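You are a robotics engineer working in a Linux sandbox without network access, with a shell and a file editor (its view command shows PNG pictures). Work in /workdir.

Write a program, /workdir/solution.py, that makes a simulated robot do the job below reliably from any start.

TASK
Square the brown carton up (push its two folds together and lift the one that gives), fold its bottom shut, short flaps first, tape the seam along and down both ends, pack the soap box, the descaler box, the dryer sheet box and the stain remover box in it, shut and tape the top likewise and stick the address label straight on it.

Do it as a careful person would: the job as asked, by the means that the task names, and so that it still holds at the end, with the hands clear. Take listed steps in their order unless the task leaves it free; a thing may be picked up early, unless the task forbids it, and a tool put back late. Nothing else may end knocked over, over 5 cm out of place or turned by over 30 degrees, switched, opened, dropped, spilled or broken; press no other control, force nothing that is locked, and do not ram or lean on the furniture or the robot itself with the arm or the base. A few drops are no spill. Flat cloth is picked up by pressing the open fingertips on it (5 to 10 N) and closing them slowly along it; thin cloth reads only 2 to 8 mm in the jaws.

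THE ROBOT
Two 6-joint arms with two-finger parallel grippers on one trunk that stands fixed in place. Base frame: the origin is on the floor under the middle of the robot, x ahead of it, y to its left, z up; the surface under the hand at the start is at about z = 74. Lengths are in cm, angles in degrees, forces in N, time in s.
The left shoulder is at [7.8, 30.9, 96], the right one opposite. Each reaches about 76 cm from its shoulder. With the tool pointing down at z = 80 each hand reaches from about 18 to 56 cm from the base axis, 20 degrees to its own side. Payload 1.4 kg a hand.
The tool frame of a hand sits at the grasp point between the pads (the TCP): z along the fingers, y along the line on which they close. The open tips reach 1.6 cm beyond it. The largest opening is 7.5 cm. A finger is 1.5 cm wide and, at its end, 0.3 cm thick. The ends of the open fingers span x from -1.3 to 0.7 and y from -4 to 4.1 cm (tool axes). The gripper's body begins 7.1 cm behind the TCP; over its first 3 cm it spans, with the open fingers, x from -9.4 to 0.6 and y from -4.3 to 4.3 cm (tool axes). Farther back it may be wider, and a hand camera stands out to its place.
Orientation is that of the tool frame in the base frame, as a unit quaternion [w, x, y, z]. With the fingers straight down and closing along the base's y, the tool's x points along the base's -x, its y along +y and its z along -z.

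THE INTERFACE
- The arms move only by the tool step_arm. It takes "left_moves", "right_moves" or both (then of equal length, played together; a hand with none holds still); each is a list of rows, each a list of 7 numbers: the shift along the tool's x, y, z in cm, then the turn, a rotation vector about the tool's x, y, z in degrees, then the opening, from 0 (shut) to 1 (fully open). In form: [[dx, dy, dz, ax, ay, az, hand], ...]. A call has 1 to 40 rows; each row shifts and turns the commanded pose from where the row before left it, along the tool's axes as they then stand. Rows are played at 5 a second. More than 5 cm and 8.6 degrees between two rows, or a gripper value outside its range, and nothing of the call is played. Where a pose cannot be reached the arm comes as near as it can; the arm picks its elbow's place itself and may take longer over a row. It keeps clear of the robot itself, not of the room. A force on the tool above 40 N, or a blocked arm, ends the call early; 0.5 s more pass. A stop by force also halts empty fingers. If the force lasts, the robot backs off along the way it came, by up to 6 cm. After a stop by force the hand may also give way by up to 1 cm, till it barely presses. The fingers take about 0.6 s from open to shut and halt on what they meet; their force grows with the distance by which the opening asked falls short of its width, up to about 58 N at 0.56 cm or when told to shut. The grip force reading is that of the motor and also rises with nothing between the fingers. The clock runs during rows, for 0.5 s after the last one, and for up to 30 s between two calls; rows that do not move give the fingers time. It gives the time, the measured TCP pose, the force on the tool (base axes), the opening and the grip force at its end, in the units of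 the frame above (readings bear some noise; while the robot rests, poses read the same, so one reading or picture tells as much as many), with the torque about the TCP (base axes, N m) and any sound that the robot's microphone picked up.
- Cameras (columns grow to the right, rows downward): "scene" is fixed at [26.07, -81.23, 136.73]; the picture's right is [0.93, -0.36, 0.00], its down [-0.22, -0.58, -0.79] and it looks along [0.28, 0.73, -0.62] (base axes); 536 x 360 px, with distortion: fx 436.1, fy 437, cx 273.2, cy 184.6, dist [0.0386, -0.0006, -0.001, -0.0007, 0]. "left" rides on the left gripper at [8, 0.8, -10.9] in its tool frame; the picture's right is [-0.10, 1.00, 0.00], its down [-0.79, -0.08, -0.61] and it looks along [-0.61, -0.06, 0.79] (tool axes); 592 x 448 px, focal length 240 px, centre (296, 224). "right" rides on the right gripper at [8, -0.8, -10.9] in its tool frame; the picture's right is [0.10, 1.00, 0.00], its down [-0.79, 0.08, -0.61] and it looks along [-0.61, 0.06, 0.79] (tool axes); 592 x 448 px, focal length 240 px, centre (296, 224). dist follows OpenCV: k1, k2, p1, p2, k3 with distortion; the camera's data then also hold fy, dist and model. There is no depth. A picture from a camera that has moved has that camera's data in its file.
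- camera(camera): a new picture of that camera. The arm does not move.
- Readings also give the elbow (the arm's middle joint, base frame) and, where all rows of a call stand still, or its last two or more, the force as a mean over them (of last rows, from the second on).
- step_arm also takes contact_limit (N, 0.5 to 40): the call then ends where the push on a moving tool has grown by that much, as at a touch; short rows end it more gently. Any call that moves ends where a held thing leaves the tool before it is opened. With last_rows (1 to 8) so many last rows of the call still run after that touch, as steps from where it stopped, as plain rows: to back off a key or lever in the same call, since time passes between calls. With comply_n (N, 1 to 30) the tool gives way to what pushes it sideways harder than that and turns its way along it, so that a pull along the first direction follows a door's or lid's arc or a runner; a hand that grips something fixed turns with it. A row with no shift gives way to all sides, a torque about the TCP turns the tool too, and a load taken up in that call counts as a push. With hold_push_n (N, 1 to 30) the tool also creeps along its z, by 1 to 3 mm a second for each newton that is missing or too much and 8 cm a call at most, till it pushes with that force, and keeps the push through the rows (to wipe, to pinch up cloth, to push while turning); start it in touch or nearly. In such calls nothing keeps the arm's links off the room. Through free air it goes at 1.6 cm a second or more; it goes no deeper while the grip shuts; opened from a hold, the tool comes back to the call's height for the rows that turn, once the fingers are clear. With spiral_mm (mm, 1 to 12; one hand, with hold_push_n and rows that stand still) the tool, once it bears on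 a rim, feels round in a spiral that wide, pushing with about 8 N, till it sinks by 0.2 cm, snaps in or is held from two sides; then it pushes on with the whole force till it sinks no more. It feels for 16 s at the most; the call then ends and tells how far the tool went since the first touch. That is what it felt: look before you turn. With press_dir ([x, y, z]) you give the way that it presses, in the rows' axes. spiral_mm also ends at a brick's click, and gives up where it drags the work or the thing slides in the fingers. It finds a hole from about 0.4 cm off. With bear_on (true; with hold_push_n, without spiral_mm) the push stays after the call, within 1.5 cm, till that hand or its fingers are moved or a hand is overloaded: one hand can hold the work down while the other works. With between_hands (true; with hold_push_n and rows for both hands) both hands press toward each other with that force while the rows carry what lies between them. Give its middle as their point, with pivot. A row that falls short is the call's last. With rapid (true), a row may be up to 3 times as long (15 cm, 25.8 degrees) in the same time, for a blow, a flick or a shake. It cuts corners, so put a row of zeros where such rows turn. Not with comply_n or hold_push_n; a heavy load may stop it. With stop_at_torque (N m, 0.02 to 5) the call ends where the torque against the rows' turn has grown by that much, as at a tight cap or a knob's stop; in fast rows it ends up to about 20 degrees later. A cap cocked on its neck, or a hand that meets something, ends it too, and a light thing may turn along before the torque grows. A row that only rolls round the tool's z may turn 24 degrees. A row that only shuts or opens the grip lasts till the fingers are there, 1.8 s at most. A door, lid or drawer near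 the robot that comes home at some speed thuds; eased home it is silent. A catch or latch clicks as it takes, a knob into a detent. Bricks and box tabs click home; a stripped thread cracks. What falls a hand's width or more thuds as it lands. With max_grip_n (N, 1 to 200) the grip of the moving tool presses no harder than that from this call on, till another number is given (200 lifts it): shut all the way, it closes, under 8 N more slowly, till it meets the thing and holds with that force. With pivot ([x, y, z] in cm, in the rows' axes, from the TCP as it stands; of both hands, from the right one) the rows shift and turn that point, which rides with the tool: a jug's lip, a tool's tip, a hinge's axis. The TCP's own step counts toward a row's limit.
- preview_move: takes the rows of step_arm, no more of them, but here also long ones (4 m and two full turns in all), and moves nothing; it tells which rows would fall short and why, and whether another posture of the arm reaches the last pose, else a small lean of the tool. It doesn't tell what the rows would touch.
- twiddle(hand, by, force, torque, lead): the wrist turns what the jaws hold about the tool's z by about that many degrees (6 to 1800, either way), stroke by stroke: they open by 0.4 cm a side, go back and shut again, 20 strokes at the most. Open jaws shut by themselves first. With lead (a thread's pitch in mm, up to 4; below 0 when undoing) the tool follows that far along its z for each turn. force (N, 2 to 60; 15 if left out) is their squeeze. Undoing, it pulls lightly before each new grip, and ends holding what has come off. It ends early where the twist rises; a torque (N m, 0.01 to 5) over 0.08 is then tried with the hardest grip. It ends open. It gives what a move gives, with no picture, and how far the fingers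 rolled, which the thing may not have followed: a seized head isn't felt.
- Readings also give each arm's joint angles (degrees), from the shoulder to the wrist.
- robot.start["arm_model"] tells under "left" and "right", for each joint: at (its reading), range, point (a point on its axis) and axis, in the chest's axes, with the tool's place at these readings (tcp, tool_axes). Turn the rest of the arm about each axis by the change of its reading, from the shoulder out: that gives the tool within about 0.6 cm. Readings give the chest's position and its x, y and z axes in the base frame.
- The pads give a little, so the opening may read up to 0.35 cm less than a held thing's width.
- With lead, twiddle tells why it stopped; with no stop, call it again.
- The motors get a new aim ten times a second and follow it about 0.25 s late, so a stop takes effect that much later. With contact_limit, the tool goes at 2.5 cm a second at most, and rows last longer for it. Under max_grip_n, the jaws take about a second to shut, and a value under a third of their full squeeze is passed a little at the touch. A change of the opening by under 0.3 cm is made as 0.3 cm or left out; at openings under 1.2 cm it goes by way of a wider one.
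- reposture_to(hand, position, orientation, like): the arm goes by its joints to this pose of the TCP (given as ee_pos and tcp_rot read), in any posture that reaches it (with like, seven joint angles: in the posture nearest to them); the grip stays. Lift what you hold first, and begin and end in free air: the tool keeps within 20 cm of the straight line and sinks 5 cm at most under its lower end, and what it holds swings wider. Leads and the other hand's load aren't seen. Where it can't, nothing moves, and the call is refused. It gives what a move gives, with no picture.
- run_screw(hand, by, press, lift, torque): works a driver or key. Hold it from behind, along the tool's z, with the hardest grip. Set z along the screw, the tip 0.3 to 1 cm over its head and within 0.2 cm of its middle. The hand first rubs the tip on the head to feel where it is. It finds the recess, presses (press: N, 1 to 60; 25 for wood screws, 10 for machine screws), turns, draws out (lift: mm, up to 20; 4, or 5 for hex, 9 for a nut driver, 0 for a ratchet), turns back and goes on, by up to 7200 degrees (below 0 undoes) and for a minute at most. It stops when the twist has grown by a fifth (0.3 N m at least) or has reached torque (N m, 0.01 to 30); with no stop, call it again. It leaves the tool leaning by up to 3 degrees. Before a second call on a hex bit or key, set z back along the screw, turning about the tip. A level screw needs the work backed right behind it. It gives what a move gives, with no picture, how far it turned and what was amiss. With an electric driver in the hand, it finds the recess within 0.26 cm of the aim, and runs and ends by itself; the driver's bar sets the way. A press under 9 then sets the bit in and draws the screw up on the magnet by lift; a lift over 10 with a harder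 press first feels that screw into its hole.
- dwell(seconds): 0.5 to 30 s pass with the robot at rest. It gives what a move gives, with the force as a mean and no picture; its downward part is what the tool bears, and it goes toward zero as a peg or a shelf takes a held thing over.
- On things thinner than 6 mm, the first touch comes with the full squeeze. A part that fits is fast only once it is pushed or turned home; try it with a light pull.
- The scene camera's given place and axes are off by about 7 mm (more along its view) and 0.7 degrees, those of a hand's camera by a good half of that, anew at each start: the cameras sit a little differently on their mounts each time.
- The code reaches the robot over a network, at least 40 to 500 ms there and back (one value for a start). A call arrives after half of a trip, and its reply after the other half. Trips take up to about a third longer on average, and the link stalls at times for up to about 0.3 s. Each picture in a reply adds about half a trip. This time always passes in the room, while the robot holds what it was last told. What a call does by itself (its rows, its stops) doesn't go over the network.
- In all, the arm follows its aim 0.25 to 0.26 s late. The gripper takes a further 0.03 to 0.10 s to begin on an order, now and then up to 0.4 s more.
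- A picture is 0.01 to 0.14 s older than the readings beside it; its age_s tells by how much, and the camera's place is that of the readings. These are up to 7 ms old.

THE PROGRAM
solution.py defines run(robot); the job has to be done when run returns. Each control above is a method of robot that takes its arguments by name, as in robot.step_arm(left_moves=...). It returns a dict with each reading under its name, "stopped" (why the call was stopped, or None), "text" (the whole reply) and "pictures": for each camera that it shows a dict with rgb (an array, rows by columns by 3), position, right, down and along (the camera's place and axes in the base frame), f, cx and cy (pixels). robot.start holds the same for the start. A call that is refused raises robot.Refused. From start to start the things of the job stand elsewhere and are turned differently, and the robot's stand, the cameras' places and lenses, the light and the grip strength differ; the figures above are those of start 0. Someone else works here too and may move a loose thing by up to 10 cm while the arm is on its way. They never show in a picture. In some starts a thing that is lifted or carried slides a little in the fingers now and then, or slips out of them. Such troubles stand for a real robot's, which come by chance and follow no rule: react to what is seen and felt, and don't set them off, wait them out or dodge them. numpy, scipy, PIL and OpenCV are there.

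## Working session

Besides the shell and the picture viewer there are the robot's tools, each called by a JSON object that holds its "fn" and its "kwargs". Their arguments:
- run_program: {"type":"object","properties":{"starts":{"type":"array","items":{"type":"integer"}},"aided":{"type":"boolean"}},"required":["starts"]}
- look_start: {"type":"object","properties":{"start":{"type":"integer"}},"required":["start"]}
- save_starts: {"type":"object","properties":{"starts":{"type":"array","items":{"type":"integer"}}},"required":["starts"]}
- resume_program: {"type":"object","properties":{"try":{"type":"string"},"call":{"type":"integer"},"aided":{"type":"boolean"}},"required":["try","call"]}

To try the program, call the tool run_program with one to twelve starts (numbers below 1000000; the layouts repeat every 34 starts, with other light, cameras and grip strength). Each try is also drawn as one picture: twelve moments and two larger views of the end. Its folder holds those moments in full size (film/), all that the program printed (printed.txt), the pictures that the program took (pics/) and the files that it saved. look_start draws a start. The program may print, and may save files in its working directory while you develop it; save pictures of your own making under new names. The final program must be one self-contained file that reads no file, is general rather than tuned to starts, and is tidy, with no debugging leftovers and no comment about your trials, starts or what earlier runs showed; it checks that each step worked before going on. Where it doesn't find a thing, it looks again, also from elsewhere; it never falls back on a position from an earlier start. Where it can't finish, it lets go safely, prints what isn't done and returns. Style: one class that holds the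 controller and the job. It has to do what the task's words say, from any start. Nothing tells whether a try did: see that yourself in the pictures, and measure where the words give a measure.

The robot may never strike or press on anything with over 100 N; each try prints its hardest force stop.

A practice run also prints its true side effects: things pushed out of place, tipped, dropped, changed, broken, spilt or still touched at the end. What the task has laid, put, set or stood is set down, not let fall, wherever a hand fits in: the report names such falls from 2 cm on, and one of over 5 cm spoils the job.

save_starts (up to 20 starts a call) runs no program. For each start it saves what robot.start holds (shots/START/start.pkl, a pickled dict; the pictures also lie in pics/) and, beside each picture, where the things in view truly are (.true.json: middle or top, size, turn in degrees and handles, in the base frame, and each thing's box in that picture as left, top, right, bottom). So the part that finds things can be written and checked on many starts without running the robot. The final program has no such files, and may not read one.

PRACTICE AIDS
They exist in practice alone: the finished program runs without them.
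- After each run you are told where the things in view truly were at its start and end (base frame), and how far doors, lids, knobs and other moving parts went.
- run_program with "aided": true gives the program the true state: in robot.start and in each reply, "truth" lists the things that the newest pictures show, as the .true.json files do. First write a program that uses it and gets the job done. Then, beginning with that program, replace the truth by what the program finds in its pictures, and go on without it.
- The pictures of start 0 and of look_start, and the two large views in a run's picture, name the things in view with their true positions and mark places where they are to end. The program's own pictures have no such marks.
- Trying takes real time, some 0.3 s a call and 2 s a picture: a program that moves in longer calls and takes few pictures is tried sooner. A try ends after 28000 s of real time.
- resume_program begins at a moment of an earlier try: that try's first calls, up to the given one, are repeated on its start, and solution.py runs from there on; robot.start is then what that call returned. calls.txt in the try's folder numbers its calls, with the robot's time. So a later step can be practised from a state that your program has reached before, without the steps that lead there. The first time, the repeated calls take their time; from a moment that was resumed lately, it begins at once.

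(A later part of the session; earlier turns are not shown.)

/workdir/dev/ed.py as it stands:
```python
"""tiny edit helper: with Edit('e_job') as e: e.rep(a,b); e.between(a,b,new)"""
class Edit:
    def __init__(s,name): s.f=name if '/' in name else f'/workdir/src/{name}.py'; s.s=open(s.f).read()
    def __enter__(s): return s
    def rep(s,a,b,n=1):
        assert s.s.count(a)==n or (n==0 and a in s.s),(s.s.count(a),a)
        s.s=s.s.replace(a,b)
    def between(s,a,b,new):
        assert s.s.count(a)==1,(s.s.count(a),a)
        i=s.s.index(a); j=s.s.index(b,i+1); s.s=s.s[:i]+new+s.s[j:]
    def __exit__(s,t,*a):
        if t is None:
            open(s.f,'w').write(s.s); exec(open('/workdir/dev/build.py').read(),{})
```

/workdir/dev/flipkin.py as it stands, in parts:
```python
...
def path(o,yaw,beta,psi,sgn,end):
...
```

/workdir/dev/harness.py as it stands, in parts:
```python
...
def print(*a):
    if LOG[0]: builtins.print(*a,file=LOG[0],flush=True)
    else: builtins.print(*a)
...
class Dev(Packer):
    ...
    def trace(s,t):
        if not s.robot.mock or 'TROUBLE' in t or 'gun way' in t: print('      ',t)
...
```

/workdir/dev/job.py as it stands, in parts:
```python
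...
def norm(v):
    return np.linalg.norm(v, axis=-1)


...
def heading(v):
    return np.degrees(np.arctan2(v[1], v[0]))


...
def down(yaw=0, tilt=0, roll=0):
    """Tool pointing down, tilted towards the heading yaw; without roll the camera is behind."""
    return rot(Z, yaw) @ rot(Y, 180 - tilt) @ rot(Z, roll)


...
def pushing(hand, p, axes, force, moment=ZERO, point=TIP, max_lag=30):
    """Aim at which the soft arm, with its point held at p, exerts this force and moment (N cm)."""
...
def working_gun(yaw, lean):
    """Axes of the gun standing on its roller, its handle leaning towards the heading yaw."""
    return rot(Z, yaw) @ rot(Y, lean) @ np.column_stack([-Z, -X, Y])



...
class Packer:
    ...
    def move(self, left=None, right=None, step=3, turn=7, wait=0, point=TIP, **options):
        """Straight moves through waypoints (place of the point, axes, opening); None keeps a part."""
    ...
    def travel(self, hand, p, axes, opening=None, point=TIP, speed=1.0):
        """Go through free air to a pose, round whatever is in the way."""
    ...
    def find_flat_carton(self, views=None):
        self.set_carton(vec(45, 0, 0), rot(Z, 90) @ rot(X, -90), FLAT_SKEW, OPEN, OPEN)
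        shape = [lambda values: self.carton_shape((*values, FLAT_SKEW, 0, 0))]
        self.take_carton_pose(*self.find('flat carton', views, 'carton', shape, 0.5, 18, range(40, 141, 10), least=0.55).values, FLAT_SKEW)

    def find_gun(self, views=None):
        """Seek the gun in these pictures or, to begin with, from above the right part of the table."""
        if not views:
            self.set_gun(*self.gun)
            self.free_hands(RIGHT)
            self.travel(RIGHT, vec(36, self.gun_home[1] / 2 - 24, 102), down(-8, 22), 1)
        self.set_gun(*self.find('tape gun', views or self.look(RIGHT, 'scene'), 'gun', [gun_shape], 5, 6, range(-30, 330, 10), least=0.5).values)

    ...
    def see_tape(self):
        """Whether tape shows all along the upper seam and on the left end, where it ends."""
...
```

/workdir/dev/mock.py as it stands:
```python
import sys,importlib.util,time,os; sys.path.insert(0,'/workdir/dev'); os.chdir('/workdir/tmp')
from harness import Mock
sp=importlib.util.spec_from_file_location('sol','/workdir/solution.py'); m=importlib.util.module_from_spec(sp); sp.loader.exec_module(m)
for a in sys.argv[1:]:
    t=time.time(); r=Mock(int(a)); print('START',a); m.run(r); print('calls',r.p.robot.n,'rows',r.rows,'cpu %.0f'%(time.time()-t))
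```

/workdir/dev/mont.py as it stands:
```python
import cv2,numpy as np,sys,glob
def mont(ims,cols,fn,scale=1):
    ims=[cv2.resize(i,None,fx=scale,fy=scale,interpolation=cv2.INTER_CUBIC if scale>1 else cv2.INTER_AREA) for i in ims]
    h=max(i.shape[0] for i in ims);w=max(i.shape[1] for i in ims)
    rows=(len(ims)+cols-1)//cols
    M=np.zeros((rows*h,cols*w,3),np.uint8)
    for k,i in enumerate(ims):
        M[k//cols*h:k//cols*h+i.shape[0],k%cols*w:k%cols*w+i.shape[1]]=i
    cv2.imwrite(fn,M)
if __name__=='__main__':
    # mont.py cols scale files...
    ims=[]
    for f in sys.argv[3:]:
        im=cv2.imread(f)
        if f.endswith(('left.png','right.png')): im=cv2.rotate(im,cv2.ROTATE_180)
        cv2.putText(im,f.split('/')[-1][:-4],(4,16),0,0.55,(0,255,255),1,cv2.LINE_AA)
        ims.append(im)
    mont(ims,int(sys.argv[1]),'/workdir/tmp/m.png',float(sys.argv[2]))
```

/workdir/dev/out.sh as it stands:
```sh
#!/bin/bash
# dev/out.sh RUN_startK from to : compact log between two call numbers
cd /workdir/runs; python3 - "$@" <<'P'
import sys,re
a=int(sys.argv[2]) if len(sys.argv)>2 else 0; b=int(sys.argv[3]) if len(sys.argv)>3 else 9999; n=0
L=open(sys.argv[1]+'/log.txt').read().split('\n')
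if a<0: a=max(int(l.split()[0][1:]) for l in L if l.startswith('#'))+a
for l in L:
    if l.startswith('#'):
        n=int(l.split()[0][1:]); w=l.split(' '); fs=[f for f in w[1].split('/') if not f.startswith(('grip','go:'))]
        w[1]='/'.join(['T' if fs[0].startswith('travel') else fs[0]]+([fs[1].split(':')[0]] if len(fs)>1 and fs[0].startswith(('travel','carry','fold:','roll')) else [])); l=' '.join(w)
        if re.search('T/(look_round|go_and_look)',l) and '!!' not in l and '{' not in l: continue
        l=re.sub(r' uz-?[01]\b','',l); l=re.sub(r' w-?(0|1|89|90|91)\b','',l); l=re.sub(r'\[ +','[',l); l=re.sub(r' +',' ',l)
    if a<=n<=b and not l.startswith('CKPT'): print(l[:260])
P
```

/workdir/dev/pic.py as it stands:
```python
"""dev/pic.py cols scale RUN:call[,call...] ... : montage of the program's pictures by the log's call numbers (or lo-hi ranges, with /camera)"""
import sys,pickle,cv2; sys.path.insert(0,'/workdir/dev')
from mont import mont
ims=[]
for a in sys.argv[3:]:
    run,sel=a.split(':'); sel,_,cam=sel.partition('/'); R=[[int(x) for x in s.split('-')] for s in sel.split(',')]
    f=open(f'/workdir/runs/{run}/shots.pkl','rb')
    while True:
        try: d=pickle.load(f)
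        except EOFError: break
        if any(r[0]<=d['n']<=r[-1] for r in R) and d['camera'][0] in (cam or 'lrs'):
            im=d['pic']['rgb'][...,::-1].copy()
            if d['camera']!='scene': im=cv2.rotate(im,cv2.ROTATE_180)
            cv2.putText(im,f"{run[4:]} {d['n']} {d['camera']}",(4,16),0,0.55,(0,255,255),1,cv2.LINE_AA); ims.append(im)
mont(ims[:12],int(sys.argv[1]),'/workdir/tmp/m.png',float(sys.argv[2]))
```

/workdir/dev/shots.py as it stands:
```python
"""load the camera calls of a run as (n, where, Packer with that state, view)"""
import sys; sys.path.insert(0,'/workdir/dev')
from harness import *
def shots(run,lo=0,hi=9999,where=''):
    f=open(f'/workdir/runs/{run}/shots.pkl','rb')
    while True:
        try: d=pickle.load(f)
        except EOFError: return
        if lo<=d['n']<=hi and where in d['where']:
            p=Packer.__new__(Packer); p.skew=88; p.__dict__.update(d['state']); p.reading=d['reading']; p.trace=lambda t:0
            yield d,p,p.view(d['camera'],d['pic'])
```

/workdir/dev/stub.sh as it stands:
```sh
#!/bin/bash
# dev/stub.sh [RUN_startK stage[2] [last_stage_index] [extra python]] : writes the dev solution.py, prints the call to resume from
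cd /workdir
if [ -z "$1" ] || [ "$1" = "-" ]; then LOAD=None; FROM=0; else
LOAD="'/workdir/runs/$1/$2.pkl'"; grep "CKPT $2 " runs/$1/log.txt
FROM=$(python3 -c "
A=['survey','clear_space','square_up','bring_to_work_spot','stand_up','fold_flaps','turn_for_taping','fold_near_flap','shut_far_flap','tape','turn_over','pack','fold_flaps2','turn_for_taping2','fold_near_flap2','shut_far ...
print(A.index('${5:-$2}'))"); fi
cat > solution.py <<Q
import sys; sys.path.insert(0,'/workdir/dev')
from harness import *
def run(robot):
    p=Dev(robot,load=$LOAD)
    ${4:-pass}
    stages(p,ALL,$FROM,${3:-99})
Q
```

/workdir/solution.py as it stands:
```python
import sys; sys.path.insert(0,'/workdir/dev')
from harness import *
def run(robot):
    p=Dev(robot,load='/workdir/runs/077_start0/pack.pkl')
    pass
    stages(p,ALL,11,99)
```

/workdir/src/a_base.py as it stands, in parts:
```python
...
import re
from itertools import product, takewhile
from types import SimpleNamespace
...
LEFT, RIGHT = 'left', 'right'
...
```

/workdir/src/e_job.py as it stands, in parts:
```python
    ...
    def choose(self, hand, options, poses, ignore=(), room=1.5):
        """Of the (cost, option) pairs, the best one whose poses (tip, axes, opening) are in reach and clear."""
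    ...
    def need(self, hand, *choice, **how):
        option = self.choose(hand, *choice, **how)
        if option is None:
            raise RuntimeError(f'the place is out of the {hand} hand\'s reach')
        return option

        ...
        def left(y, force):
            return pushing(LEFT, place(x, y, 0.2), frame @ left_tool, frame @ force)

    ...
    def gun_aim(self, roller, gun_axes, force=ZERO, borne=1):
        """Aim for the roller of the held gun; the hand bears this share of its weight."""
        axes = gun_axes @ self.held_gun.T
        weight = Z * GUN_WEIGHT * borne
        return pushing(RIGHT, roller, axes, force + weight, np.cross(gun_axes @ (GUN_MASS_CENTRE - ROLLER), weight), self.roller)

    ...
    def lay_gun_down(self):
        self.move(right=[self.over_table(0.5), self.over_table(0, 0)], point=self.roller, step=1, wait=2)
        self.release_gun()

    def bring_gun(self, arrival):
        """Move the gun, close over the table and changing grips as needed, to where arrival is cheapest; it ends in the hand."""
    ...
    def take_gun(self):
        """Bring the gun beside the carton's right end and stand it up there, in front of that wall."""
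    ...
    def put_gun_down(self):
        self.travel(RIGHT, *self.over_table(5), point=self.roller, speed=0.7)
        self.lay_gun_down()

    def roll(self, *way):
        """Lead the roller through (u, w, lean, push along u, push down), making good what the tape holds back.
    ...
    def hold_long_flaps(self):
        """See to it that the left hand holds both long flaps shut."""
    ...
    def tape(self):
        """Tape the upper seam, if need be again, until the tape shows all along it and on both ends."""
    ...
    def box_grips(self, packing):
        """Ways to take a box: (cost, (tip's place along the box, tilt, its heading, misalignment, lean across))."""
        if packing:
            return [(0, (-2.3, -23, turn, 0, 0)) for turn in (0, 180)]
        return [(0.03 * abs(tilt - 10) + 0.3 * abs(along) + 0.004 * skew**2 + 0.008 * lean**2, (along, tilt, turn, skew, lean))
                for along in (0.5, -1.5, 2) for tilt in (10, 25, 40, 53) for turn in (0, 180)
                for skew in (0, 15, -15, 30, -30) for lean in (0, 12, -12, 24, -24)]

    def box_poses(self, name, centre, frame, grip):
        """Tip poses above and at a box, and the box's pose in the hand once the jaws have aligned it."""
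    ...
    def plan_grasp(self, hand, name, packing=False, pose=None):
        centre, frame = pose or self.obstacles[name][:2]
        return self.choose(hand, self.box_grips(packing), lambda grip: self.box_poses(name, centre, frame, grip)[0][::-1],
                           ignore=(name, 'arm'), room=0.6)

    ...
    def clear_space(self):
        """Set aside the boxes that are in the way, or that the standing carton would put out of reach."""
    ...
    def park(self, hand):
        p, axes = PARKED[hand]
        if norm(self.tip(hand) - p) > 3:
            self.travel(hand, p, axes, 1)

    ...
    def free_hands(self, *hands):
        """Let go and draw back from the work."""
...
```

View /workdir/runs/078_start0/film.png

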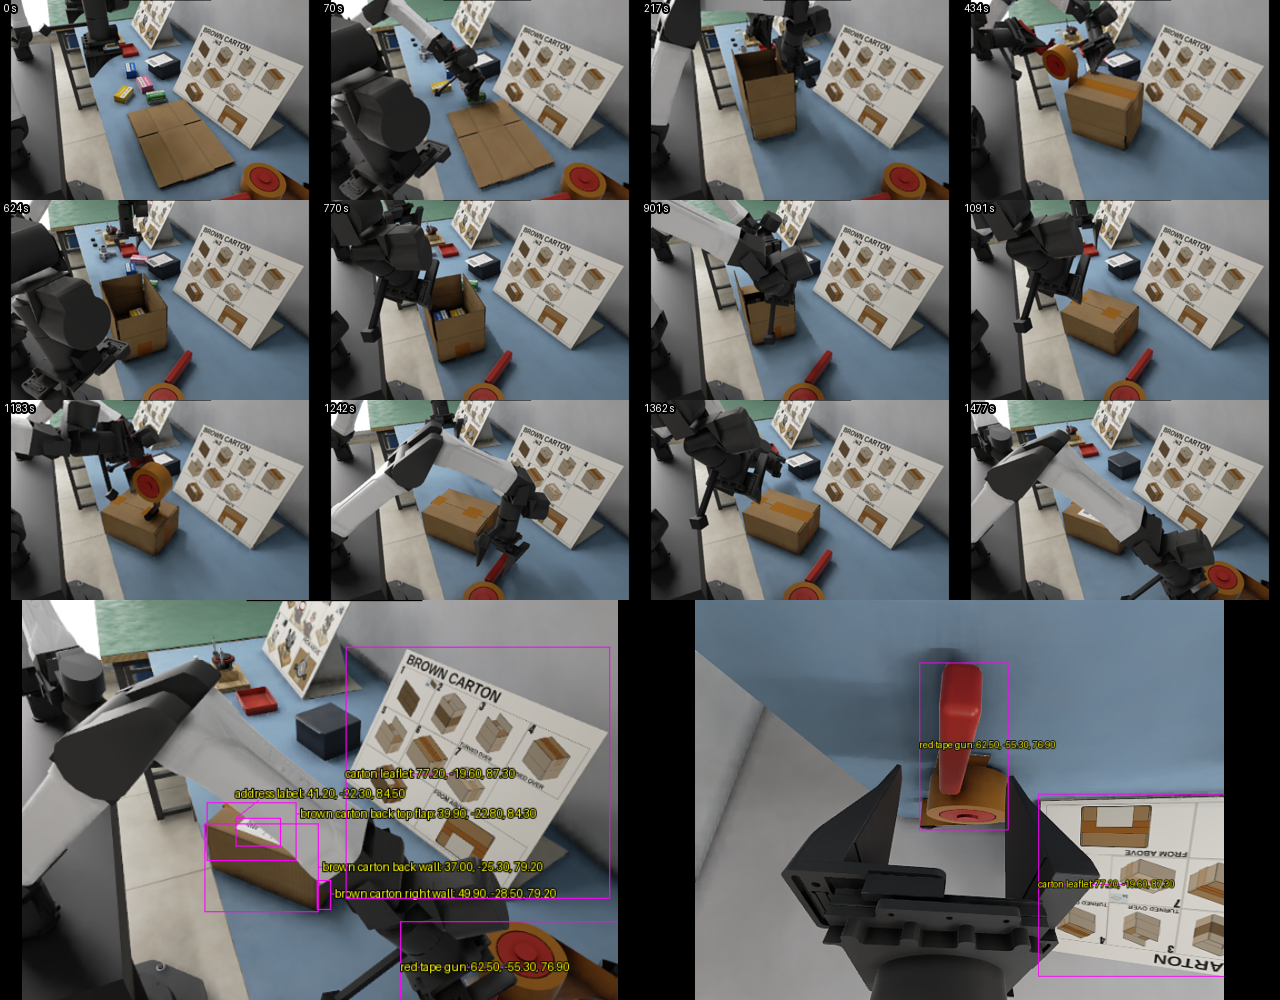

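```bash
cd /workdir; dev/out.sh 078_start0 505 552 | sed -E 's/ g[0-9.]+ C.*sk-?[0-9]+//' | cut -c1-100 | paste - - ; python dev/pic.py 3 0.8 078_start0:555-557 078_start0:634-636 078_start0:696-699
```

```text
#505 T/take_gun R[53.8 -33.5 98. ] e4.1 F6 ft88 	   low carton fit q0.49 [ 42.3 -20.7 128.3   3.6  89.3  94.8]
   saw carton: moved [0. 0. 0.] err [-0.5 -0.8  0.2] yaw -1.7 skew -1.1 flaps [89.3 94.8] q0.49	#508 hold_long_flaps:1498 L[37.1 -14.7 92.7] e0.4 F3 bt53 ft51 lt88 rt88 
   saw carton: moved [-0.   0.9  0. ] err [-0.5  0.1  0.2] yaw 0.1 skew -2.5 flaps [89.7 61.7] q0.86	#512 T/hold_long_flaps L[36.7 -13.9 94.3] e0.2 F2 bt53 ft51 lt88 rt88 
#513 press_long_flaps:1323 L[36.9 -14. 93.2] e0.6 F1 bt53 ft51 lt88 rt88 	#514 reach:493 L[37.7 -15. 90.8] e0.2 F5 bt53 ft51 lt88 rt88 
#515 press_long_flaps:1327 L[37.8 -15.1 88.6] e0.8 F2 bt53 ft53 lt88 rt88 	#516 press_long_flaps:1327 L[37.8 -15.1 87.5] e2.8 F4 bt61 ft61 lt88 rt88 
#517 press_long_flaps:1327 L[37.8 -15.1 86.3] e5.5 F6 bt76 ft76 	#518 press_long_flaps:1327 L[37.6 -15.2 84.8] e10.8 F19 
   saw carton: moved [ 0.2 -0.3  0. ] err [-0.3 -0.2  0.2] yaw 0.1 skew 0.3 flaps [94.1 95.6] q0.85	#521 roll:1484/tape_seam R[51.9 -29.4 98.1] e4.0 F4 
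#522 roll:1484/tape_seam R[51.8 -29.6 98.4] e4.0 F5 	#523 roll:1484/tape_seam R[50.8 -28.9 98.6] e3.7 F8 
#524 roll:1484/tape_seam R[50.1 -27.8 99.9] e3.5 F7 {'heard': 'rip'}	#525 roll:1484/tape_seam R[49.3 -26.8 101.4] e3.4 F7 {'heard': 'rip'}
#526 roll:1484/tape_seam R[48.9 -26.5 101.9] e3.7 F6 	#527 roll:1484/tape_seam R[48. -25.2 104.5] e4.8 F5 
#528 roll:1484/tape_seam R[46.8 -23.4 105.1] e4.4 F4 	#529 roll:1484/tape_seam R[46.4 -23.4 103.4] e0.7 F1 
#530 roll:1484/tape_seam R[45.5 -22.1 103.3] e1.3 F1 	#531 roll:1484/tape_seam R[45.4 -21.6 103.3] e1.3 F2 
#532 roll:1484/tape_seam R[43.9 -19.6 103.3] e1.3 F2 {'heard': 'snap, rip'}	#533 tape_seam:1533 L[33.1 -5.9 87.3] e0.3 F4 
#534 T/tape_seam L[42.4 -11.5 88. ] e0.3 F1 	#535 tape_seam:1535 L[42.5 -11.3 84.8] e7.6 F13 {'heard': 'rip'}
#536 roll:1484/tape_seam R[39.1 -13.5 102.2] e1.2 F2 {'heard': 'rip'}	#537 roll:1484/tape_seam R[35.6 -8.9 100.9] e0.7 F2 
#538 roll:1484/tape_seam R[32.5 -5.2 100. ] e0.4 F2 	#539 roll:1484/tape_seam R[30.6 -2.6 100.1] e0.6 F2 {'heard': 'snap, rip'}
#540 roll:1484/tape_seam R[28.9 -0.1 100.2] e1.9 F1 	#541 roll:1484/tape_seam R[28.8 -0.3 98.2] e1.8 F2 
#542 roll:1484/tape_seam R[28.9 -1.1 98.1] e3.7 F7 {'heard': 'rip'}	#543 roll:1484/tape_seam R[29.1 -1.1 96.9] e3.5 F7 {'heard': 'rip'}
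#544 roll:1484/tape_seam R[29.1 -1.1 95.6] e3.5 F7 	#545 roll:1484/tape_seam R[29.1 -0.9 94.4] e3.7 F6 {'heard': 'rip'}
#546 roll:1484/tape_seam R[29.2 -0.7 94.1] e1.9 F4 	#547 roll:1484/tape_seam R[27.9 0.7 94.4] e1.7 F3 
#548 roll:1484/tape_seam R[23.9 5.6 96.4] e1.8 F5 {'heard': 'snap'}	#549 roll:1484/tape_seam R[26. 2.6 102.5] e2.2 F4 
#550 roll:1484/tape_seam R[32.7 -5.4 106.4] e3.1 F4 	#551 tape_seam:1541 L[42.8 -5.1 89.7] e0.4 F4 
#552 T/put_gun_down R[43.1 -44.7 79.8] e2.2 F7 	
```

View /workdir/tmp/m.png

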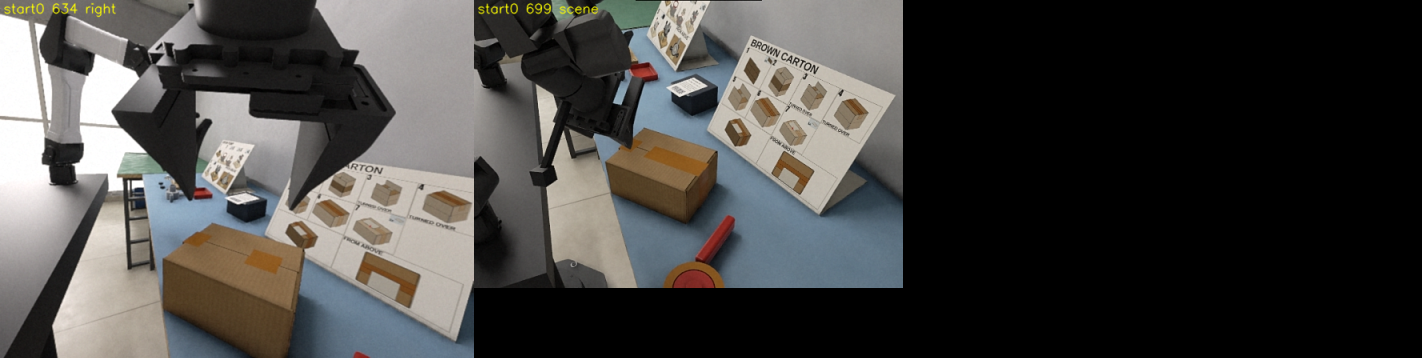

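```bash
cd /workdir; dev/out.sh 078_start0 279 494 | sed -E 's/ C\[/ [/; s/ sk-?[01] / /' | grep -vE "reach:|^ *fold t|T/park" | cut -c1-130 | paste - - | cut -c1-250
```

```text
#280 T/take_box L[41.5 6.9 85.8] e0.2 F1 g7.20 [39.8 -20.9 79.2] y92 	   saw soap box moved [0.2 0.2 0. ] err [-0.5  0.1  0. ] q0.93
#283 T/take_box L[41.8 7. 82.9] e0.4 F2 g7.20 [39.8 -20.9 79.2] y92 	#287 take_box:1657 L[41.7 7.4 75.3] e0.1 F1 g4.99 [39.8 -20.9 79.2] y92 
#288 take_box:1658 L[41.3 7.4 81.8] e0.9 F3 g4.99 [39.8 -20.9 79.2] y92 	#289 T/move_box L[41.4 -0.2 82.6] e0.3 F4 g4.99 [39.7 -20.9 79.2] y92 
#291 let_go:1676 L[41.3 -0.2 75.8] e0.2 F1 g6.98 [39.7 -20.9 79.2] y92 	#292 move_box:1697 L[41.3 -0.2 84.3] e0.6 F3 g6.98 [39.7 -20.9 79.2] y92 
   moved soap l [41.  7.] -> [41.  0.] 31 c0.0	#294 T/take_box R[42.5 -1.6 85.6] e0.1 F4 g7.20 [39.7 -20.9 79.2] y92 
   saw soap box moved [0.3 0.5 4.5] err [-0.2  0.6  3.5] q0.54	#297 T/take_box R[43.2 -0.9 82.5] e0.2 F5 g7.20 [39.7 -20.9 79.2] y92 
#300 take_box:1657 R[43.2 -0.8 75.5] e0.3 F2 g4.99 [39.7 -20.9 79.2] y92 	#301 take_box:1658 R[42.9 -1. 81.6] e1.0 F2 g4.99 [39.7 -20.9 79.2] y92 
#302 T/put_in R[38.3 -15.5 94.8] e0.7 F1 g4.99 [39.7 -20.9 79.2] y92 	#303 put_in:1785 R[42.2 -13.6 77.2] e0.4 F1 g4.99 [39.7 -20.9 79.2] y92 
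#304 let_go:1676 R[42.1 -13.6 77.2] e0.4 F0 g5.89 [39.7 -20.8 79.2] y92 	#305 put_in:1787 R[38.5 -15.5 94.8] e0.7 F2 g5.89 [39.7 -20.8 79.2] y92 
   saw carton: moved [-0.   0.1  0. ] err [-0.5 -0.3  0.2] yaw -0.2 skew -0.3 flaps [0.7 1.9] q0.87	#312 T/take_box L[48.8 19.2 86.4] e0.2 F2 g6.98 [39.7 -20.8 79.2] y92 
   saw descaler box moved [0.5 0.1 1.2] err [-0.1  0.2  0.2] q0.89	#315 T/take_box L[49.2 18.6 86.3] e0.3 F1 g6.98 [39.7 -20.8 79.2] y92 
   saw descaler box moved [-0.1 -0.1 -0.5] err [-0.2  0.1 -0.3] q0.91	#318 T/take_box L[49.2 19.1 86.2] e0.2 F5 g6.98 [39.7 -20.8 79.2] y92 
   saw descaler box moved [0.1 0.1 0.6] err [-0.1  0.2  0.3] q0.89	#321 T/take_box L[49. 18.6 86.2] e0.2 F2 g6.98 [39.7 -20.8 79.2] y92 
   saw descaler box moved [-0.1 -0.1 -0.7] err [-0.2  0.2 -0.4] q0.92	#324 T/take_box L[49.1 18.7 83.5] e0.4 F2 g6.98 [39.7 -20.8 79.2] y92 
#328 take_box:1657 L[48.9 18.3 75.9] e0.2 F1 g4.70 [39.7 -20.8 79.2] y92 	#329 take_box:1658 L[48.8 18.4 82.4] e0.9 F3 g4.70 [39.7 -20.8 79.2] y92 
#330 T/move_box L[41.1 -0. 83.3] e0.5 F4 g4.70 [39.7 -20.8 79.2] y92 	#332 let_go:1676 L[41.3 -0.3 76.5] e0.1 F1 g6.79 [39.7 -20.8 79.2] y92 
#333 move_box:1697 L[41.3 -0.2 84.9] e0.6 F2 g6.79 [39.7 -20.8 79.2] y92 	   moved desc l [48.7 18.8] -> [41.  0.] 32 c0.0
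#335 T/take_box R[42.6 -1.2 86. ] e0.4 F2 g7.07 [39.7 -20.8 79.2] y92 	   saw descaler box moved [-0.3  0.6 -0. ] err [-0.4  0.6 -0. ] q0.65
#338 T/take_box R[42.4 -0.6 83.2] e0.4 F1 g7.07 [39.7 -20.8 79.2] y92 	#344 take_box:1657 R[42.4 -1. 76.1] e0.6 F4 g4.70 [39.7 -20.9 79.2] y92 
#345 take_box:1658 R[42.5 -0.9 82.3] e1.0 F6 g4.70 [39.7 -20.9 79.2] y92 	#346 T/put_in R[38.6 -15.3 94.3] e0.7 F1 g4.70 [39.7 -20.9 79.2] y92 
#347 put_in:1785 R[36.5 -13.7 77.2] e0.3 F1 g4.70 [39.5 -20.9 79.2] y91 	#348 let_go:1676 R[36.6 -13.6 77.2] e0.4 F1 g5.69 [39.1 -20.9 79.2] y90 
#349 put_in:1787 R[38.6 -15.3 94.3] e0.6 F1 g5.69 [39.1 -21. 79.2] y90 	   saw carton: moved [-0.6 -0.   0. ] err [-0.5 -0.2  0.2] yaw -0.2 skew -0.6 flaps [-0.8  1.7] q0.86
#356 T/take_box L[56.5 27.5 85.7] e0.3 F6 g7.49 [39.1 -21. 79.2] y91 	   saw dryer sheet box moved [ 0.1 -0.1 -0.8] err [-0.4  0.3 -0.8] q0.92
#359 T/take_box L[56.5 27.6 82.3] e0.3 F5 g7.49 [39. -21. 79.2] y90 	#363 take_box:1657 L[56.4 27.7 75.2] e0.2 F1 g5.06 [39. -21. 79.2] y90 
#364 take_box:1658 L[56.4 27.6 81.8] e0.8 F5 g5.06 [39. -21. 79.2] y90 	#365 T/move_box L[41.5 -0.4 82.8] e0.1 F6 g5.06 [39.1 -21. 79.2] y90 
#367 let_go:1676 L[41.5 -0.3 75.9] e0.1 F1 g7.15 [39.1 -21. 79.2] y91 	#368 move_box:1697 L[41.4 -0.2 84.3] e0.6 F5 g7.15 [39.1 -21. 79.2] y90 
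   moved drye l [56. 28.] -> [41.  0.] 30 c0.0	#370 T/take_box R[42.7 -1.4 85.5] e0.3 F1 g7.49 [39.1 -21. 79.2] y91 
   saw dryer sheet box moved [ 0.1  0.1 -0.1] err [-0.4  0.5 -0.1] q0.57	#373 T/take_box R[42.8 -1. 82.7] e0.5 F2 g7.49 [39.1 -21. 79.2] y91 
#377 take_box:1657 R[42.7 -1.5 75.3] e0.4 F1 g5.06 [39.1 -21. 79.2] y91 	#378 take_box:1658 R[42.8 -1.3 81.8] e0.8 F2 g5.06 [39.1 -21. 79.2] y91 
#379 T/put_in R[38.3 -26.2 95.1] e0.6 F1 g5.06 [39.1 -21. 79.2] y90 	#380 put_in:1785 R[42. -28.1 77.8] e0.5 F5 g5.06 [39.1 -21. 79.2] y90 
#381 let_go:1676 R[42.5 -27.9 78.1] e0.9 F8 g6.05 [39.1 -21. 79.2] y90 	#382 put_in:1787 R[38.3 -26.4 94.8] e0.7 F1 g6.05 [39.1 -21. 79.2] y90 
   saw carton: moved [0. 0. 0.] err [-0.4 -0.2  0.2] yaw -0.1 skew -0.1 flaps [-0.7  1.9] q0.89	#389 T/take_box L[53.4 3.7 85.5] e0.1 F1 g6.16 [39.1 -21. 79.2] y90 
   saw stain remover box moved [ 0.1  0.  -0.3] err [-0.5  0.  -0.3] q0.93	#392 T/take_box L[53.7 3.6 82.9] e0.3 F1 g6.16 [39.1 -21. 79.2] y90 
#396 take_box:1657 L[53.5 3.8 75.4] e0.2 F1 g3.89 [39.1 -21. 79.2] y90 	#397 take_box:1658 L[53.3 4. 81.7] e1.0 F5 g3.89 [39.1 -21. 79.2] y90 
#398 T/move_box L[41.2 -0.2 82.3] e0.7 F1 g3.89 [39.1 -21. 79.2] y90 	#400 let_go:1676 L[41.4 -0.4 75.8] e0.1 F1 g5.99 [39.1 -21. 79.2] y90 
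#401 move_box:1697 L[41.2 -0.1 84.3] e0.6 F2 g5.99 [39.1 -21. 79.2] y90 	   moved stai l [53.  4.] -> [41.  0.] 41 c0.0
#403 T/take_box R[42.8 -1.2 85.7] e0.5 F3 g6.16 [39.1 -21. 79.2] y90 	   saw stain remover box moved [-0.1  0.4  0.1] err [-0.4  0.6  0.1] q0.90
#406 T/take_box R[42.7 -0.7 82.7] e0.5 F4 g6.16 [39.1 -21. 79.2] y90 	#409 take_box:1657 R[42.6 -0.8 75.6] e0.4 F2 g3.91 [39.1 -21. 79.2] y90 
#410 take_box:1658 R[42.5 -1. 81.8] e0.9 F2 g3.91 [39.1 -21. 79.2] y90 	#411 T/put_in R[38.3 -26.3 93.9] e0.6 F3 g3.91 [39.1 -21. 79.2] y90 
#412 put_in:1785 R[36.5 -28.1 76.7] e0.5 F1 g3.91 [39.1 -21. 79.2] y90 	#413 let_go:1676 R[36.5 -28.1 76.7] e0.5 F1 g4.90 [39.1 -21. 79.2] y90 
#414 put_in:1787 R[38.3 -26.3 93.7] e0.7 F1 g4.90 [39.1 -21. 79.2] y90 	   saw carton: moved [0.1 0.  0. ] err [-0.4 -0.1  0.2] yaw -0.2 skew -0.3 flaps [-0.4  1.8] q0.88
== fold_flaps	#420 T/pinch_far_flap R[46.2 -29.7 93.3] e0.3 F2 g5.27 [39.1 -21. 79.2] y90 
#422 pinch_far_flap:1136 R[46.3 -26. 87.1] e0.4 F1 g0.25 [38.8 -20.9 79.2] y90 	#424 pinch_far_flap:1149 R[46.7 -17.9 87.2] e0.4 F2 g0.25 [39.2 -13. 79.2] y90 
   saw carton: moved [-0.3 -0.3  0. ] err [-0.3 -0.2  0.2] yaw -0.2 skew 0.3 flaps [-0.2  0.9] q0.86	#428 T/fold_left_flap L[42.9 3.6 91. ] e0.2 F3 g4.37 [39.2 -13. 79.2] y90 
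#429 fold_left_flap:1188 L[44.6 -2.2 90.1] e0.4 F4 g0.00 [39.2 -13. 79.2] y90 	#430 fold:1099/fold_left_flap L[44.6 -3.3 90. ] e1.2 F4 g0.00 R[46.8 -17.8 87.2] e1.1 F5 g0.25 [39.2 -13. 79.2] y90 lt11 
#431 fold:1099/fold_left_flap L[44.7 -3.8 89.7] e1.5 F6 g0.00 R[46.8 -17.9 87.2] e0.9 F3 g0.25 [39.2 -13. 79.2] y90 lt16 	#432 fold:1099/fold_left_flap L[44.6 -4.5 89.5] e1.8 F5 g0.00 R[46.8 -17.9 87.2] e1.2 F4 g0.25 [39.2 -13. 79.2] y90 lt22 
#433 fold:1099/fold_left_flap L[44.5 -5.2 89.2] e2.1 F5 g0.00 R[46.8 -17.8 87.2] e1.3 F4 g0.25 [39.2 -13. 79.2] y90 lt30 	#434 fold:1099/fold_left_flap L[44.4 -6.5 88.2] e2.1 F6 g0.00 R[46.8 -17.9 87.2] e0.8 F4 g0.25 [39.2 -13. 79.2] y90 lt46 
#435 fold:1099/fold_left_flap L[44.3 -7.4 87. ] e2.8 F5 g0.00 R[46.8 -17.9 87.2] e0.6 F3 g0.25 [39.2 -13. 79.2] y90 lt62 	#436 fold:1099/fold_left_flap L[43.2 -8.5 85.6] e3.4 F5 g0.00 R[46.9 -18. 87.1] e0.5 F3 g0.25 [39.2 -13. 79.2] y90 lt81 
#437 fold:1099/fold_left_flap L[40.5 -9.1 82.5] e2.4 F4 g0.00 R[46.9 -18.1 87.1] e0.9 F2 g0.25 [39.2 -13. 79.2] y90 lt110 	#438 fold:1099/fold_left_flap L[41.4 -8.2 80.7] e2.6 F3 g0.00 R[46.9 -18.3 87.1] e1.5 F3 g0.25 [39.2 -13. 79.2] y90 lt128 
#439 fold_left_flap:1191 L[41.4 -8.2 80.6] e2.5 F2 g0.00 [39.2 -13. 79.2] y90 lt129 	#440 fold_left_flap:1191 L[41.4 -8.1 80.5] e2.4 F2 g0.00 [39.2 -13. 79.2] y90 lt130 
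#441 fold_left_flap:1191 L[41.4 -8.1 80.5] e2.4 F3 g0.00 [39.2 -13. 79.2] y90 lt130 	#442 fold_left_flap:1192 L[39.1 1.3 91.1] e0.3 F2 g0.00 R[46.8 -17.9 87.2] e0.3 F3 g0.25 [39.2 -13. 79.2] y90 lt78 
#444 hand_over_far_flap:1218 L[46.5 1.6 88.3] e0.2 F1 g4.45 [39.2 -13. 79.2] y90 lt78 	#447 hand_over_far_flap:1220 L[46.7 -6. 88.6] e0.2 F1 g0.25 R[46.9 -17.9 87.2] e0.3 F1 g3.74 [39.1 -13. 79.3] y90 lt78 
#448 hand_over_far_flap:1221 R[42.7 -28.1 92.7] e0.5 F4 g0.00 [38.9 -13. 79.2] y90 lt78 	#449 T/fold_right_flap R[42.7 -28.2 92.6] e0.5 F0 g0.00 [38.9 -13. 79.2] y90 lt78 
   saw carton: moved [-0.3  0.2  0. ] err [-0.3 -0.2  0.2] yaw 0.2 skew -0.8 flaps [ 0.5 -0.2] q0.87	#454 fold:1099/fold_right_flap L[46.5 -6.1 88.6] e0.5 F3 g0.25 R[41.5 -22.9 89.9] e0.7 F3 g0.00 [38.8 -13. 79.2] y90 lt78 rt8 
#455 fold:1099/fold_right_flap L[46.5 -6.1 88.5] e0.3 F2 g0.25 R[42. -22.4 89.5] e1.3 F4 g0.00 [38.8 -13. 79.2] y90 lt78 rt14 	#456 fold:1099/fold_right_flap L[46.5 -6.1 88.5] e0.5 F3 g0.25 R[41.7 -21.6 89.4] e1.5 F5 g0.00 [38.8 -13. 79.2] y90 lt78 r
#457 fold:1099/fold_right_flap L[46.5 -6.1 88.5] e0.5 F4 g0.25 R[41.6 -20.9 89. ] e1.7 F4 g0.00 [38.8 -13. 79.2] y90 lt78 rt28 	#458 fold:1099/fold_right_flap L[46.5 -6.1 88.5] e0.9 F3 g0.25 R[41.4 -19.6 88.3] e2.4 F4 g0.00 [38.8 -13. 79.2] y89 lt78 
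#459 fold:1099/fold_right_flap L[46.5 -6.1 88.5] e0.9 F3 g0.25 R[40.9 -18.5 87.3] e3.3 F5 g0.00 [38.7 -13. 79.2] y89 lt78 rt56 	#460 fold:1099/fold_right_flap L[46.5 -6.1 88.5] e1.0 F3 g0.25 R[39.6 -17.9 85.9] e3.9 F5 g0.00 [38.7 -13. 79.2] y89 lt78 
#461 fold:1099/fold_right_flap L[46.6 -6. 88.5] e1.2 F2 g0.25 R[37.8 -17.9 84. ] e3.6 F4 g0.00 [38.7 -13. 79.2] y89 lt78 rt98 	#462 fold:1099/fold_right_flap L[46.7 -5.9 88.4] e1.4 F2 g0.25 R[36.1 -18.1 82.4] e2.1 F3 g0.00 [38.7 -13. 79.2] y89 lt78 r
#463 fold_far_flap:1263 L[45.1 -6. 88.1] e2.0 F4 g0.25 [38.7 -13. 79.2] y89 ft20 lt78 rt117 	       tipped 21
#464 fold_far_flap:1273 R[37.9 -7.5 89.4] e0.3 F2 g0.00 [38.7 -13. 79.2] y89 ft20 lt79 rt85 	#465 fold:1099/fold_far_flap L[45.3 -5.8 88.2] e1.0 F1 g0.25 R[37.1 -9.1 85.1] e0.6 F3 g0.00 [38.6 -13. 79.2] y90 ft19 lt85 rt85 
#466 fold:1099/fold_far_flap L[45.1 -6. 88.2] e0.6 F1 g0.25 R[37.9 -8.3 83. ] e0.6 F2 g0.00 [38.6 -13. 79.2] y90 ft19 lt103 rt85 	#467 fold_far_flap:1263 L[44.4 -5.9 87.8] e2.0 F3 g0.25 [38.6 -12.9 79.2] y90 ft30 lt103 rt86 
       tipped 31	#468 fold_far_flap:1263 L[43.5 -5.8 87. ] e2.2 F3 g0.25 [38.8 -12.9 79.2] y91 ft46 lt103 rt87 
       tipped 47	#469 fold_far_flap:1270 R[36.8 -12.7 92.9] e0.6 F2 g0.00 [38.8 -12.9 79.2] y91 ft46 lt86 rt87 
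== turn_for_taping	#470 T/turn_for_taping R[36.3 -40.5 99. ] e0.5 F2 g7.51 [38.8 -12.9 79.2] y91 ft46 lt86 rt87 
#471 turn_for_taping:1288 L[41.9 -12.7 87.4] e0.6 F2 g0.25 [42.1 -21.1 79.3] y126 ft45 lt86 rt87 	   saw carton: moved [-1.2 -0.1  0. ] err [-0.3 -0.   0.1] yaw 0.1 skew -1.1 flaps [46.1  3.4] q0.90
== fold_near_flap	#475 T/fold_near_flap R[34.3 -29.5 93. ] e0.3 F1 g0.00 [42.1 -21.1 79.2] y126 ft45 lt86 rt87 
#476 fold_near_flap:1303 L[40.8 -12.9 85.9] e3.8 F5 g0.27 [42. -20.7 79.2] y126 ft64 lt88 rt88 	#478 fold:1099/fold_near_flap L[40.6 -13.1 86.1] e3.0 F4 g0.25 R[37.3 -26. 90.3] e1.6 F4 g0.00 [41.9 -20.7 79.2] y126 bt9 ft65 lt8
#479 fold:1099/fold_near_flap L[40.9 -12.7 86.1] e2.1 F3 g0.25 R[37.7 -25.7 89.2] e2.0 F5 g0.00 [42.3 -20.4 79.2] y127 bt11 ft65 l	#480 fold:1099/fold_near_flap L[40.8 -12.7 86.1] e3.0 F5 g0.25 R[38.1 -25.4 89.4] e2.5 F7 g0.00 [42.3 -20.3 79.2] y127 
#481 fold:1099/fold_near_flap L[40.8 -12.8 86.1] e3.7 F5 g0.25 R[38.7 -25.1 89.5] e2.6 F8 g0.00 [42.3 -20.3 79.2] y127 bt21 ft65 l	#482 fold:1099/fold_near_flap L[41. -12.6 86.6] e4.0 F5 g0.27 R[40.1 -24.2 88.6] e2.2 F7 g0.00 [42.3 -20.3 79.2] y128 b
#483 fold:1099/fold_near_flap L[41.5 -12.2 87.3] e3.2 F2 g0.25 R[41.1 -23.4 87. ] e1.3 F8 g0.00 [42.3 -20.3 79.2] y128 bt64 ft44 l	#484 fold:1099/fold_near_flap L[41.5 -12.1 87.3] e2.3 F2 g0.25 R[41.5 -23.1 85. ] e1.1 F8 g0.00 [42.3 -20.3 79.2] y128 
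== shut_far_flap	#485 shut_far_flap:1313 L[42. -11.8 87.6] e0.5 F2 g0.25 [42.4 -20.3 79.2] y128 ft39 
#486 shut_far_flap:1314 L[41.8 -12. 87.4] e0.4 F1 g2.25 [42.4 -20.3 79.2] y128 ft36 	#487 shut_far_flap:1315 L[35.3 -7.2 90.5] e0.5 F1 g7.51 [42.4 -20.3 79.2] y128 ft36 
#488 press_long_flaps:1323 L[38.1 -13.8 92.7] e0.2 F3 g7.51 [42.4 -20.3 79.2] y128 ft36 	#490 press_long_flaps:1327 L[39.2 -15.3 89.1] e1.4 F1 g7.51 [42.4 -20.3 79.2] y128 ft39 
#491 press_long_flaps:1327 L[39.1 -15.2 87.6] e3.2 F3 g7.51 [42.4 -20.3 79.2] y128 ft50 	#492 press_long_flaps:1327 L[38.8 -15.5 86.1] e5.8 F6 g6.35 [42.3 -20.4 79.2] y128 ft72 
#493 press_long_flaps:1327 L[38.2 -15.7 84.8] e11.0 F17 g3.38 [42.3 -20.4 79.2] y128 ft88 	#494 shut_far_flap:1317 R[40.4 -29.2 90.4] e0.8 F1 g0.00 [42.3 -20.4 79.2] y128 ft88 
== tape	       gun way 0:[ 38.3 -51.5 215.2]
```

```bash
cd /workdir; export OMP_NUM_THREADS=1 OPENBLAS_NUM_THREADS=1; cat > tmp/e2.py <<'E'
import sys; sys.path.insert(0,'/workdir/dev')
from ed import Edit
with Edit('c_control') as e:
    e.rep('''            ended = re.search''','''            self.heard += self.reading.get('heard') or ''
            ended = re.search''')
    e.rep('''        self.skew = FLAT_SKEW
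''','''        self.skew = FLAT_SKEW
        self.heard = ''
''')
with Edit('e_job') as e:
    e.between('''    def roll(self, *way):''','''    def hold_long_flaps''','''    def roll(self, *way):
        """Lead the roller through (u, w, lean, push along u, push down), making good what the tape holds back."""
        for u, w, lean, along, onto in way:
            goal, push = self.at(u, 0, LID + w), self.axes[:, 0] * along - Z * onto
            free = np.eye(3) - np.outer(push, push) / max(push @ push, 1e-9)
            self.drag = free @ self.drag
            for attempt in range(3):
                aim = self.gun_aim(goal + self.drag, working_gun(heading(self.axes[:, 0]), lean), push)
                self.move(right=aim, point=self.roller, step=0.8, wait=1)
                error = free @ (goal - self.tip(RIGHT, self.roller))
                self.drag = np.clip(self.drag + 0.7 * error, -3, 3)
                if norm(error) < 0.6:
                    break

''')
    e.between('''    def tape(self):''','''    # ------------------------------------------------------------------ turning over''','''    def tape(self):
        """Tape the upper seam, if need be again and pressing harder, until one strip covers it and both ends."""
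        for attempt in range(5):
            try:
                whole = self.tape_seam(min(attempt, 2))
            except RuntimeError as trouble:
                self.trace(f'TROUBLE {trouble}')
                self.free_hands(LEFT, RIGHT)
                self.find_gun()
                whole = False
            if self.see_tape() and (whole or attempt > 2):
                return
        raise RuntimeError('the tape does not cover the seam and both ends')

    def tape_seam(self, harder):
        """Roll tape up the right end, along the seam and down the left end. False if it tore on the way."""
        beside = self.need(LEFT, [(0.15 * abs(yaw - 132) + 0.1 * abs(tilt - 60), self.axes @ down(yaw, tilt, -60))
                                  for yaw in (132, 140, 148, 156) for tilt in (60, 66)],
                           lambda axes: [(self.at(7, -5.6, w), axes, 0) for w in (4, 0.8)], ('carton', 'arm'))
        wall, side, top = HALF_LONG + 1.45, 6.5 + harder, 10 + 2 * harder
        self.take_gun()
        self.hold_long_flaps()
        self.drag, self.heard = ZERO, ''
        for force in (side, side + 1.5, side + 3):
            self.roll((-wall - 1, -4.7, 4, 0, 0), (-wall, -4.7, 4, force, 0), (-wall, -3, 7, force, 0))
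            if 'rip' in self.heard:
                break
        else:
            raise RuntimeError('the tape did not stick')
        self.roll((-wall, -1.5, 15, force, 0), (-wall, -1, 18, 1, 0), (-wall, 2.2, 25, 0, 0), (-9.8, 2.2, 25, 0, 0),
                  (-9.8, 1.3, 25, 0, top - 1), (-7.5, 1.3, 25, 0, top), (-5, 1.3, 25, 0, top))
        self.move(left=[(self.at(HOLD, 0, 1.2), self.axes @ down(180, 42)), (self.at(9.5, 0, 2.4), None), (self.at(17, -2, 3.5), None, 0)], step=2)
        self.travel(LEFT, self.at(7, -5.6, 4), beside)
        self.move(left=[(self.at(7, -5.6, 1.5), None), pushing(LEFT, self.at(7, -5.6, 0.8), beside, -14 * Z, max_lag=11)], step=1, wait=1)
        self.roll((-1, 1.3, 36, 0, top), (3, 1.3, 44, 0, top), (7, 1.3, 48, 0, top), (9.7, 1.3, 48, 0, top - 1), (9.9, 1.3, 48, 0, 2),
                  (wall + 0.7, 1, 48, 0, 0), (wall + 0.7, -1.2, 48, 0, 0), *[(wall, w, 48, -side, 0) for w in (-1.2, -2.5, -3.8, -5)])
        self.drag, whole = ZERO, 'snap' not in self.heard
        self.roll((wall, -5, 48, -1, 0), (wall + 2, -5, 48, 0, 0), (wall + 10, -4, 42, 0, 0), (wall + 7, 2, 40, 0, 0), (wall - 2, 5, 35, 0, 0))
        self.move(left=[(self.at(7, -5.6, 2.6), beside), (self.at(12, -10, 6), None)])
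        self.put_gun_down()
        self.trace(f'tape [whole {whole}')
        return whole

''')
    e.rep("working_gun(heading(self.axes[:, 0]), 10)","working_gun(heading(self.axes[:, 0]), 6)")
    e.between('''    def plan_grasp(self''','''    def take_box''','''    def plan_grasp(self, hand, name, packing=False, pose=None, prefer=None):
        centre, frame = pose or self.obstacles[name][:2]
        return self.choose(hand, [(cost - (grip == prefer), grip) for cost, grip in self.box_grips(packing)],
                           lambda grip: self.box_poses(name, centre, frame, grip)[0][::-1], ignore=(name, 'arm'), room=0.6)

''')
    e.rep('''        for look in range(4):
            grip = self.plan_grasp(hand, name, packing)
''','''        grip = None
        for look in range(4):
            grip = self.plan_grasp(hand, name, packing, prefer=grip)
''')
    e.rep('''            self.find_flat_carton()
        raise RuntimeError('the folds did not give')''','''            self.find_flat_carton()
            self.clear_space()
        raise RuntimeError('the folds did not give')''')
    e.rep('''        self.bring_gun(arrival)
        self.lay_gun_down()

''','''        self.bring_gun(arrival)
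        self.lay_gun_down()
        for hand in OTHER:
            self.park(hand)

''')
E
python tmp/e2.py; dev/stub.sh -; (python dev/mock.py 0 3 > tmp/o1.txt 2>&1 &  python dev/mock.py 22 7 > tmp/o2.txt 2>&1; wait); cut -c1-200 tmp/o1.txt tmp/o2.txt | grep -v "gun way"; sed -i "s/p.skew=88; /p.skew=88; p.heard=''; /" dev/shots.py
```

```text
START 0
   edge 30 spot [ 42. -21.] gun [ 67.4 -54.3  -4.4] flat [ 52.2 -27.4  74.5] 90
calls 462 rows 3767 cpu 66
START 3
   edge 25 spot [ 41.  -19.7] gun [ 51.9 -39.2  12.6] flat [42.4 -9.  74.5] 90
calls 437 rows 3581 cpu 35
START 22
   edge 35 spot [ 45. -21.] gun [ 64.1 -56.9   3.8] flat [ 50.2 -22.1  74.5] 93
#185 release_gun:1423/lay_gun_down:1427/put_gun_down:1473/tape_se R[ 49.  -44.6  81.4] e0.0 F0 g0.30 !!right margin 1 [ -8.6  70.5  34.2  87.   15.7 -50.7]
calls 452 rows 3660 cpu 49
START 7
   edge 20 spot [ 41. -21.] gun [ 47.1 -49.4   9.9] flat [ 37.4 -19.   74.5] 90
calls 442 rows 3572 cpu 43
```

```bash
cd /workdir; cat >> src/e_job.py <<'E'

    def work(self):
        """Do the job step by step. Where a step fails, let go and tell what is left."""
        shut = [self.fold_flaps, self.turn_for_taping, self.fold_near_flap, self.shut_far_flap]
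        job = {'square the carton up': [self.survey, self.clear_space, self.square_up],
               'fold its bottom shut': [self.bring_to_work_spot, self.stand_up, *shut],
               'tape its bottom': [self.tape],
               'pack the boxes': [self.turn_over, self.pack],
               'fold its top shut': shut,
               'tape its top': [self.tape],
               'stick the label on': [self.take_label, self.stick_label],
               'put the tape gun back': [self.return_gun]}
        for index, steps in enumerate(job.values()):
            try:
                for step in steps:
                    step()
            except RuntimeError as trouble:
                print(f'Stopped because {trouble}. Not done: {", ".join(list(job)[index:])}.')
                with suppress(RuntimeError):
                    self.free_hands(LEFT, RIGHT)
                return
        print('The carton is packed, taped and labelled.')


def run(robot):
    Packer(robot).work()
E
sed -i 's/^from itertools import/from contextlib import suppress\nfrom itertools import/' src/a_base.py; python dev/build.py; cat dev/build.py; dev/stub.sh -
```

```text
import glob,sys
src=''.join(open(f).read() for f in sorted(glob.glob('/workdir/src/*.py')))
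open('/workdir/dev/job.py','w').write(src)
```

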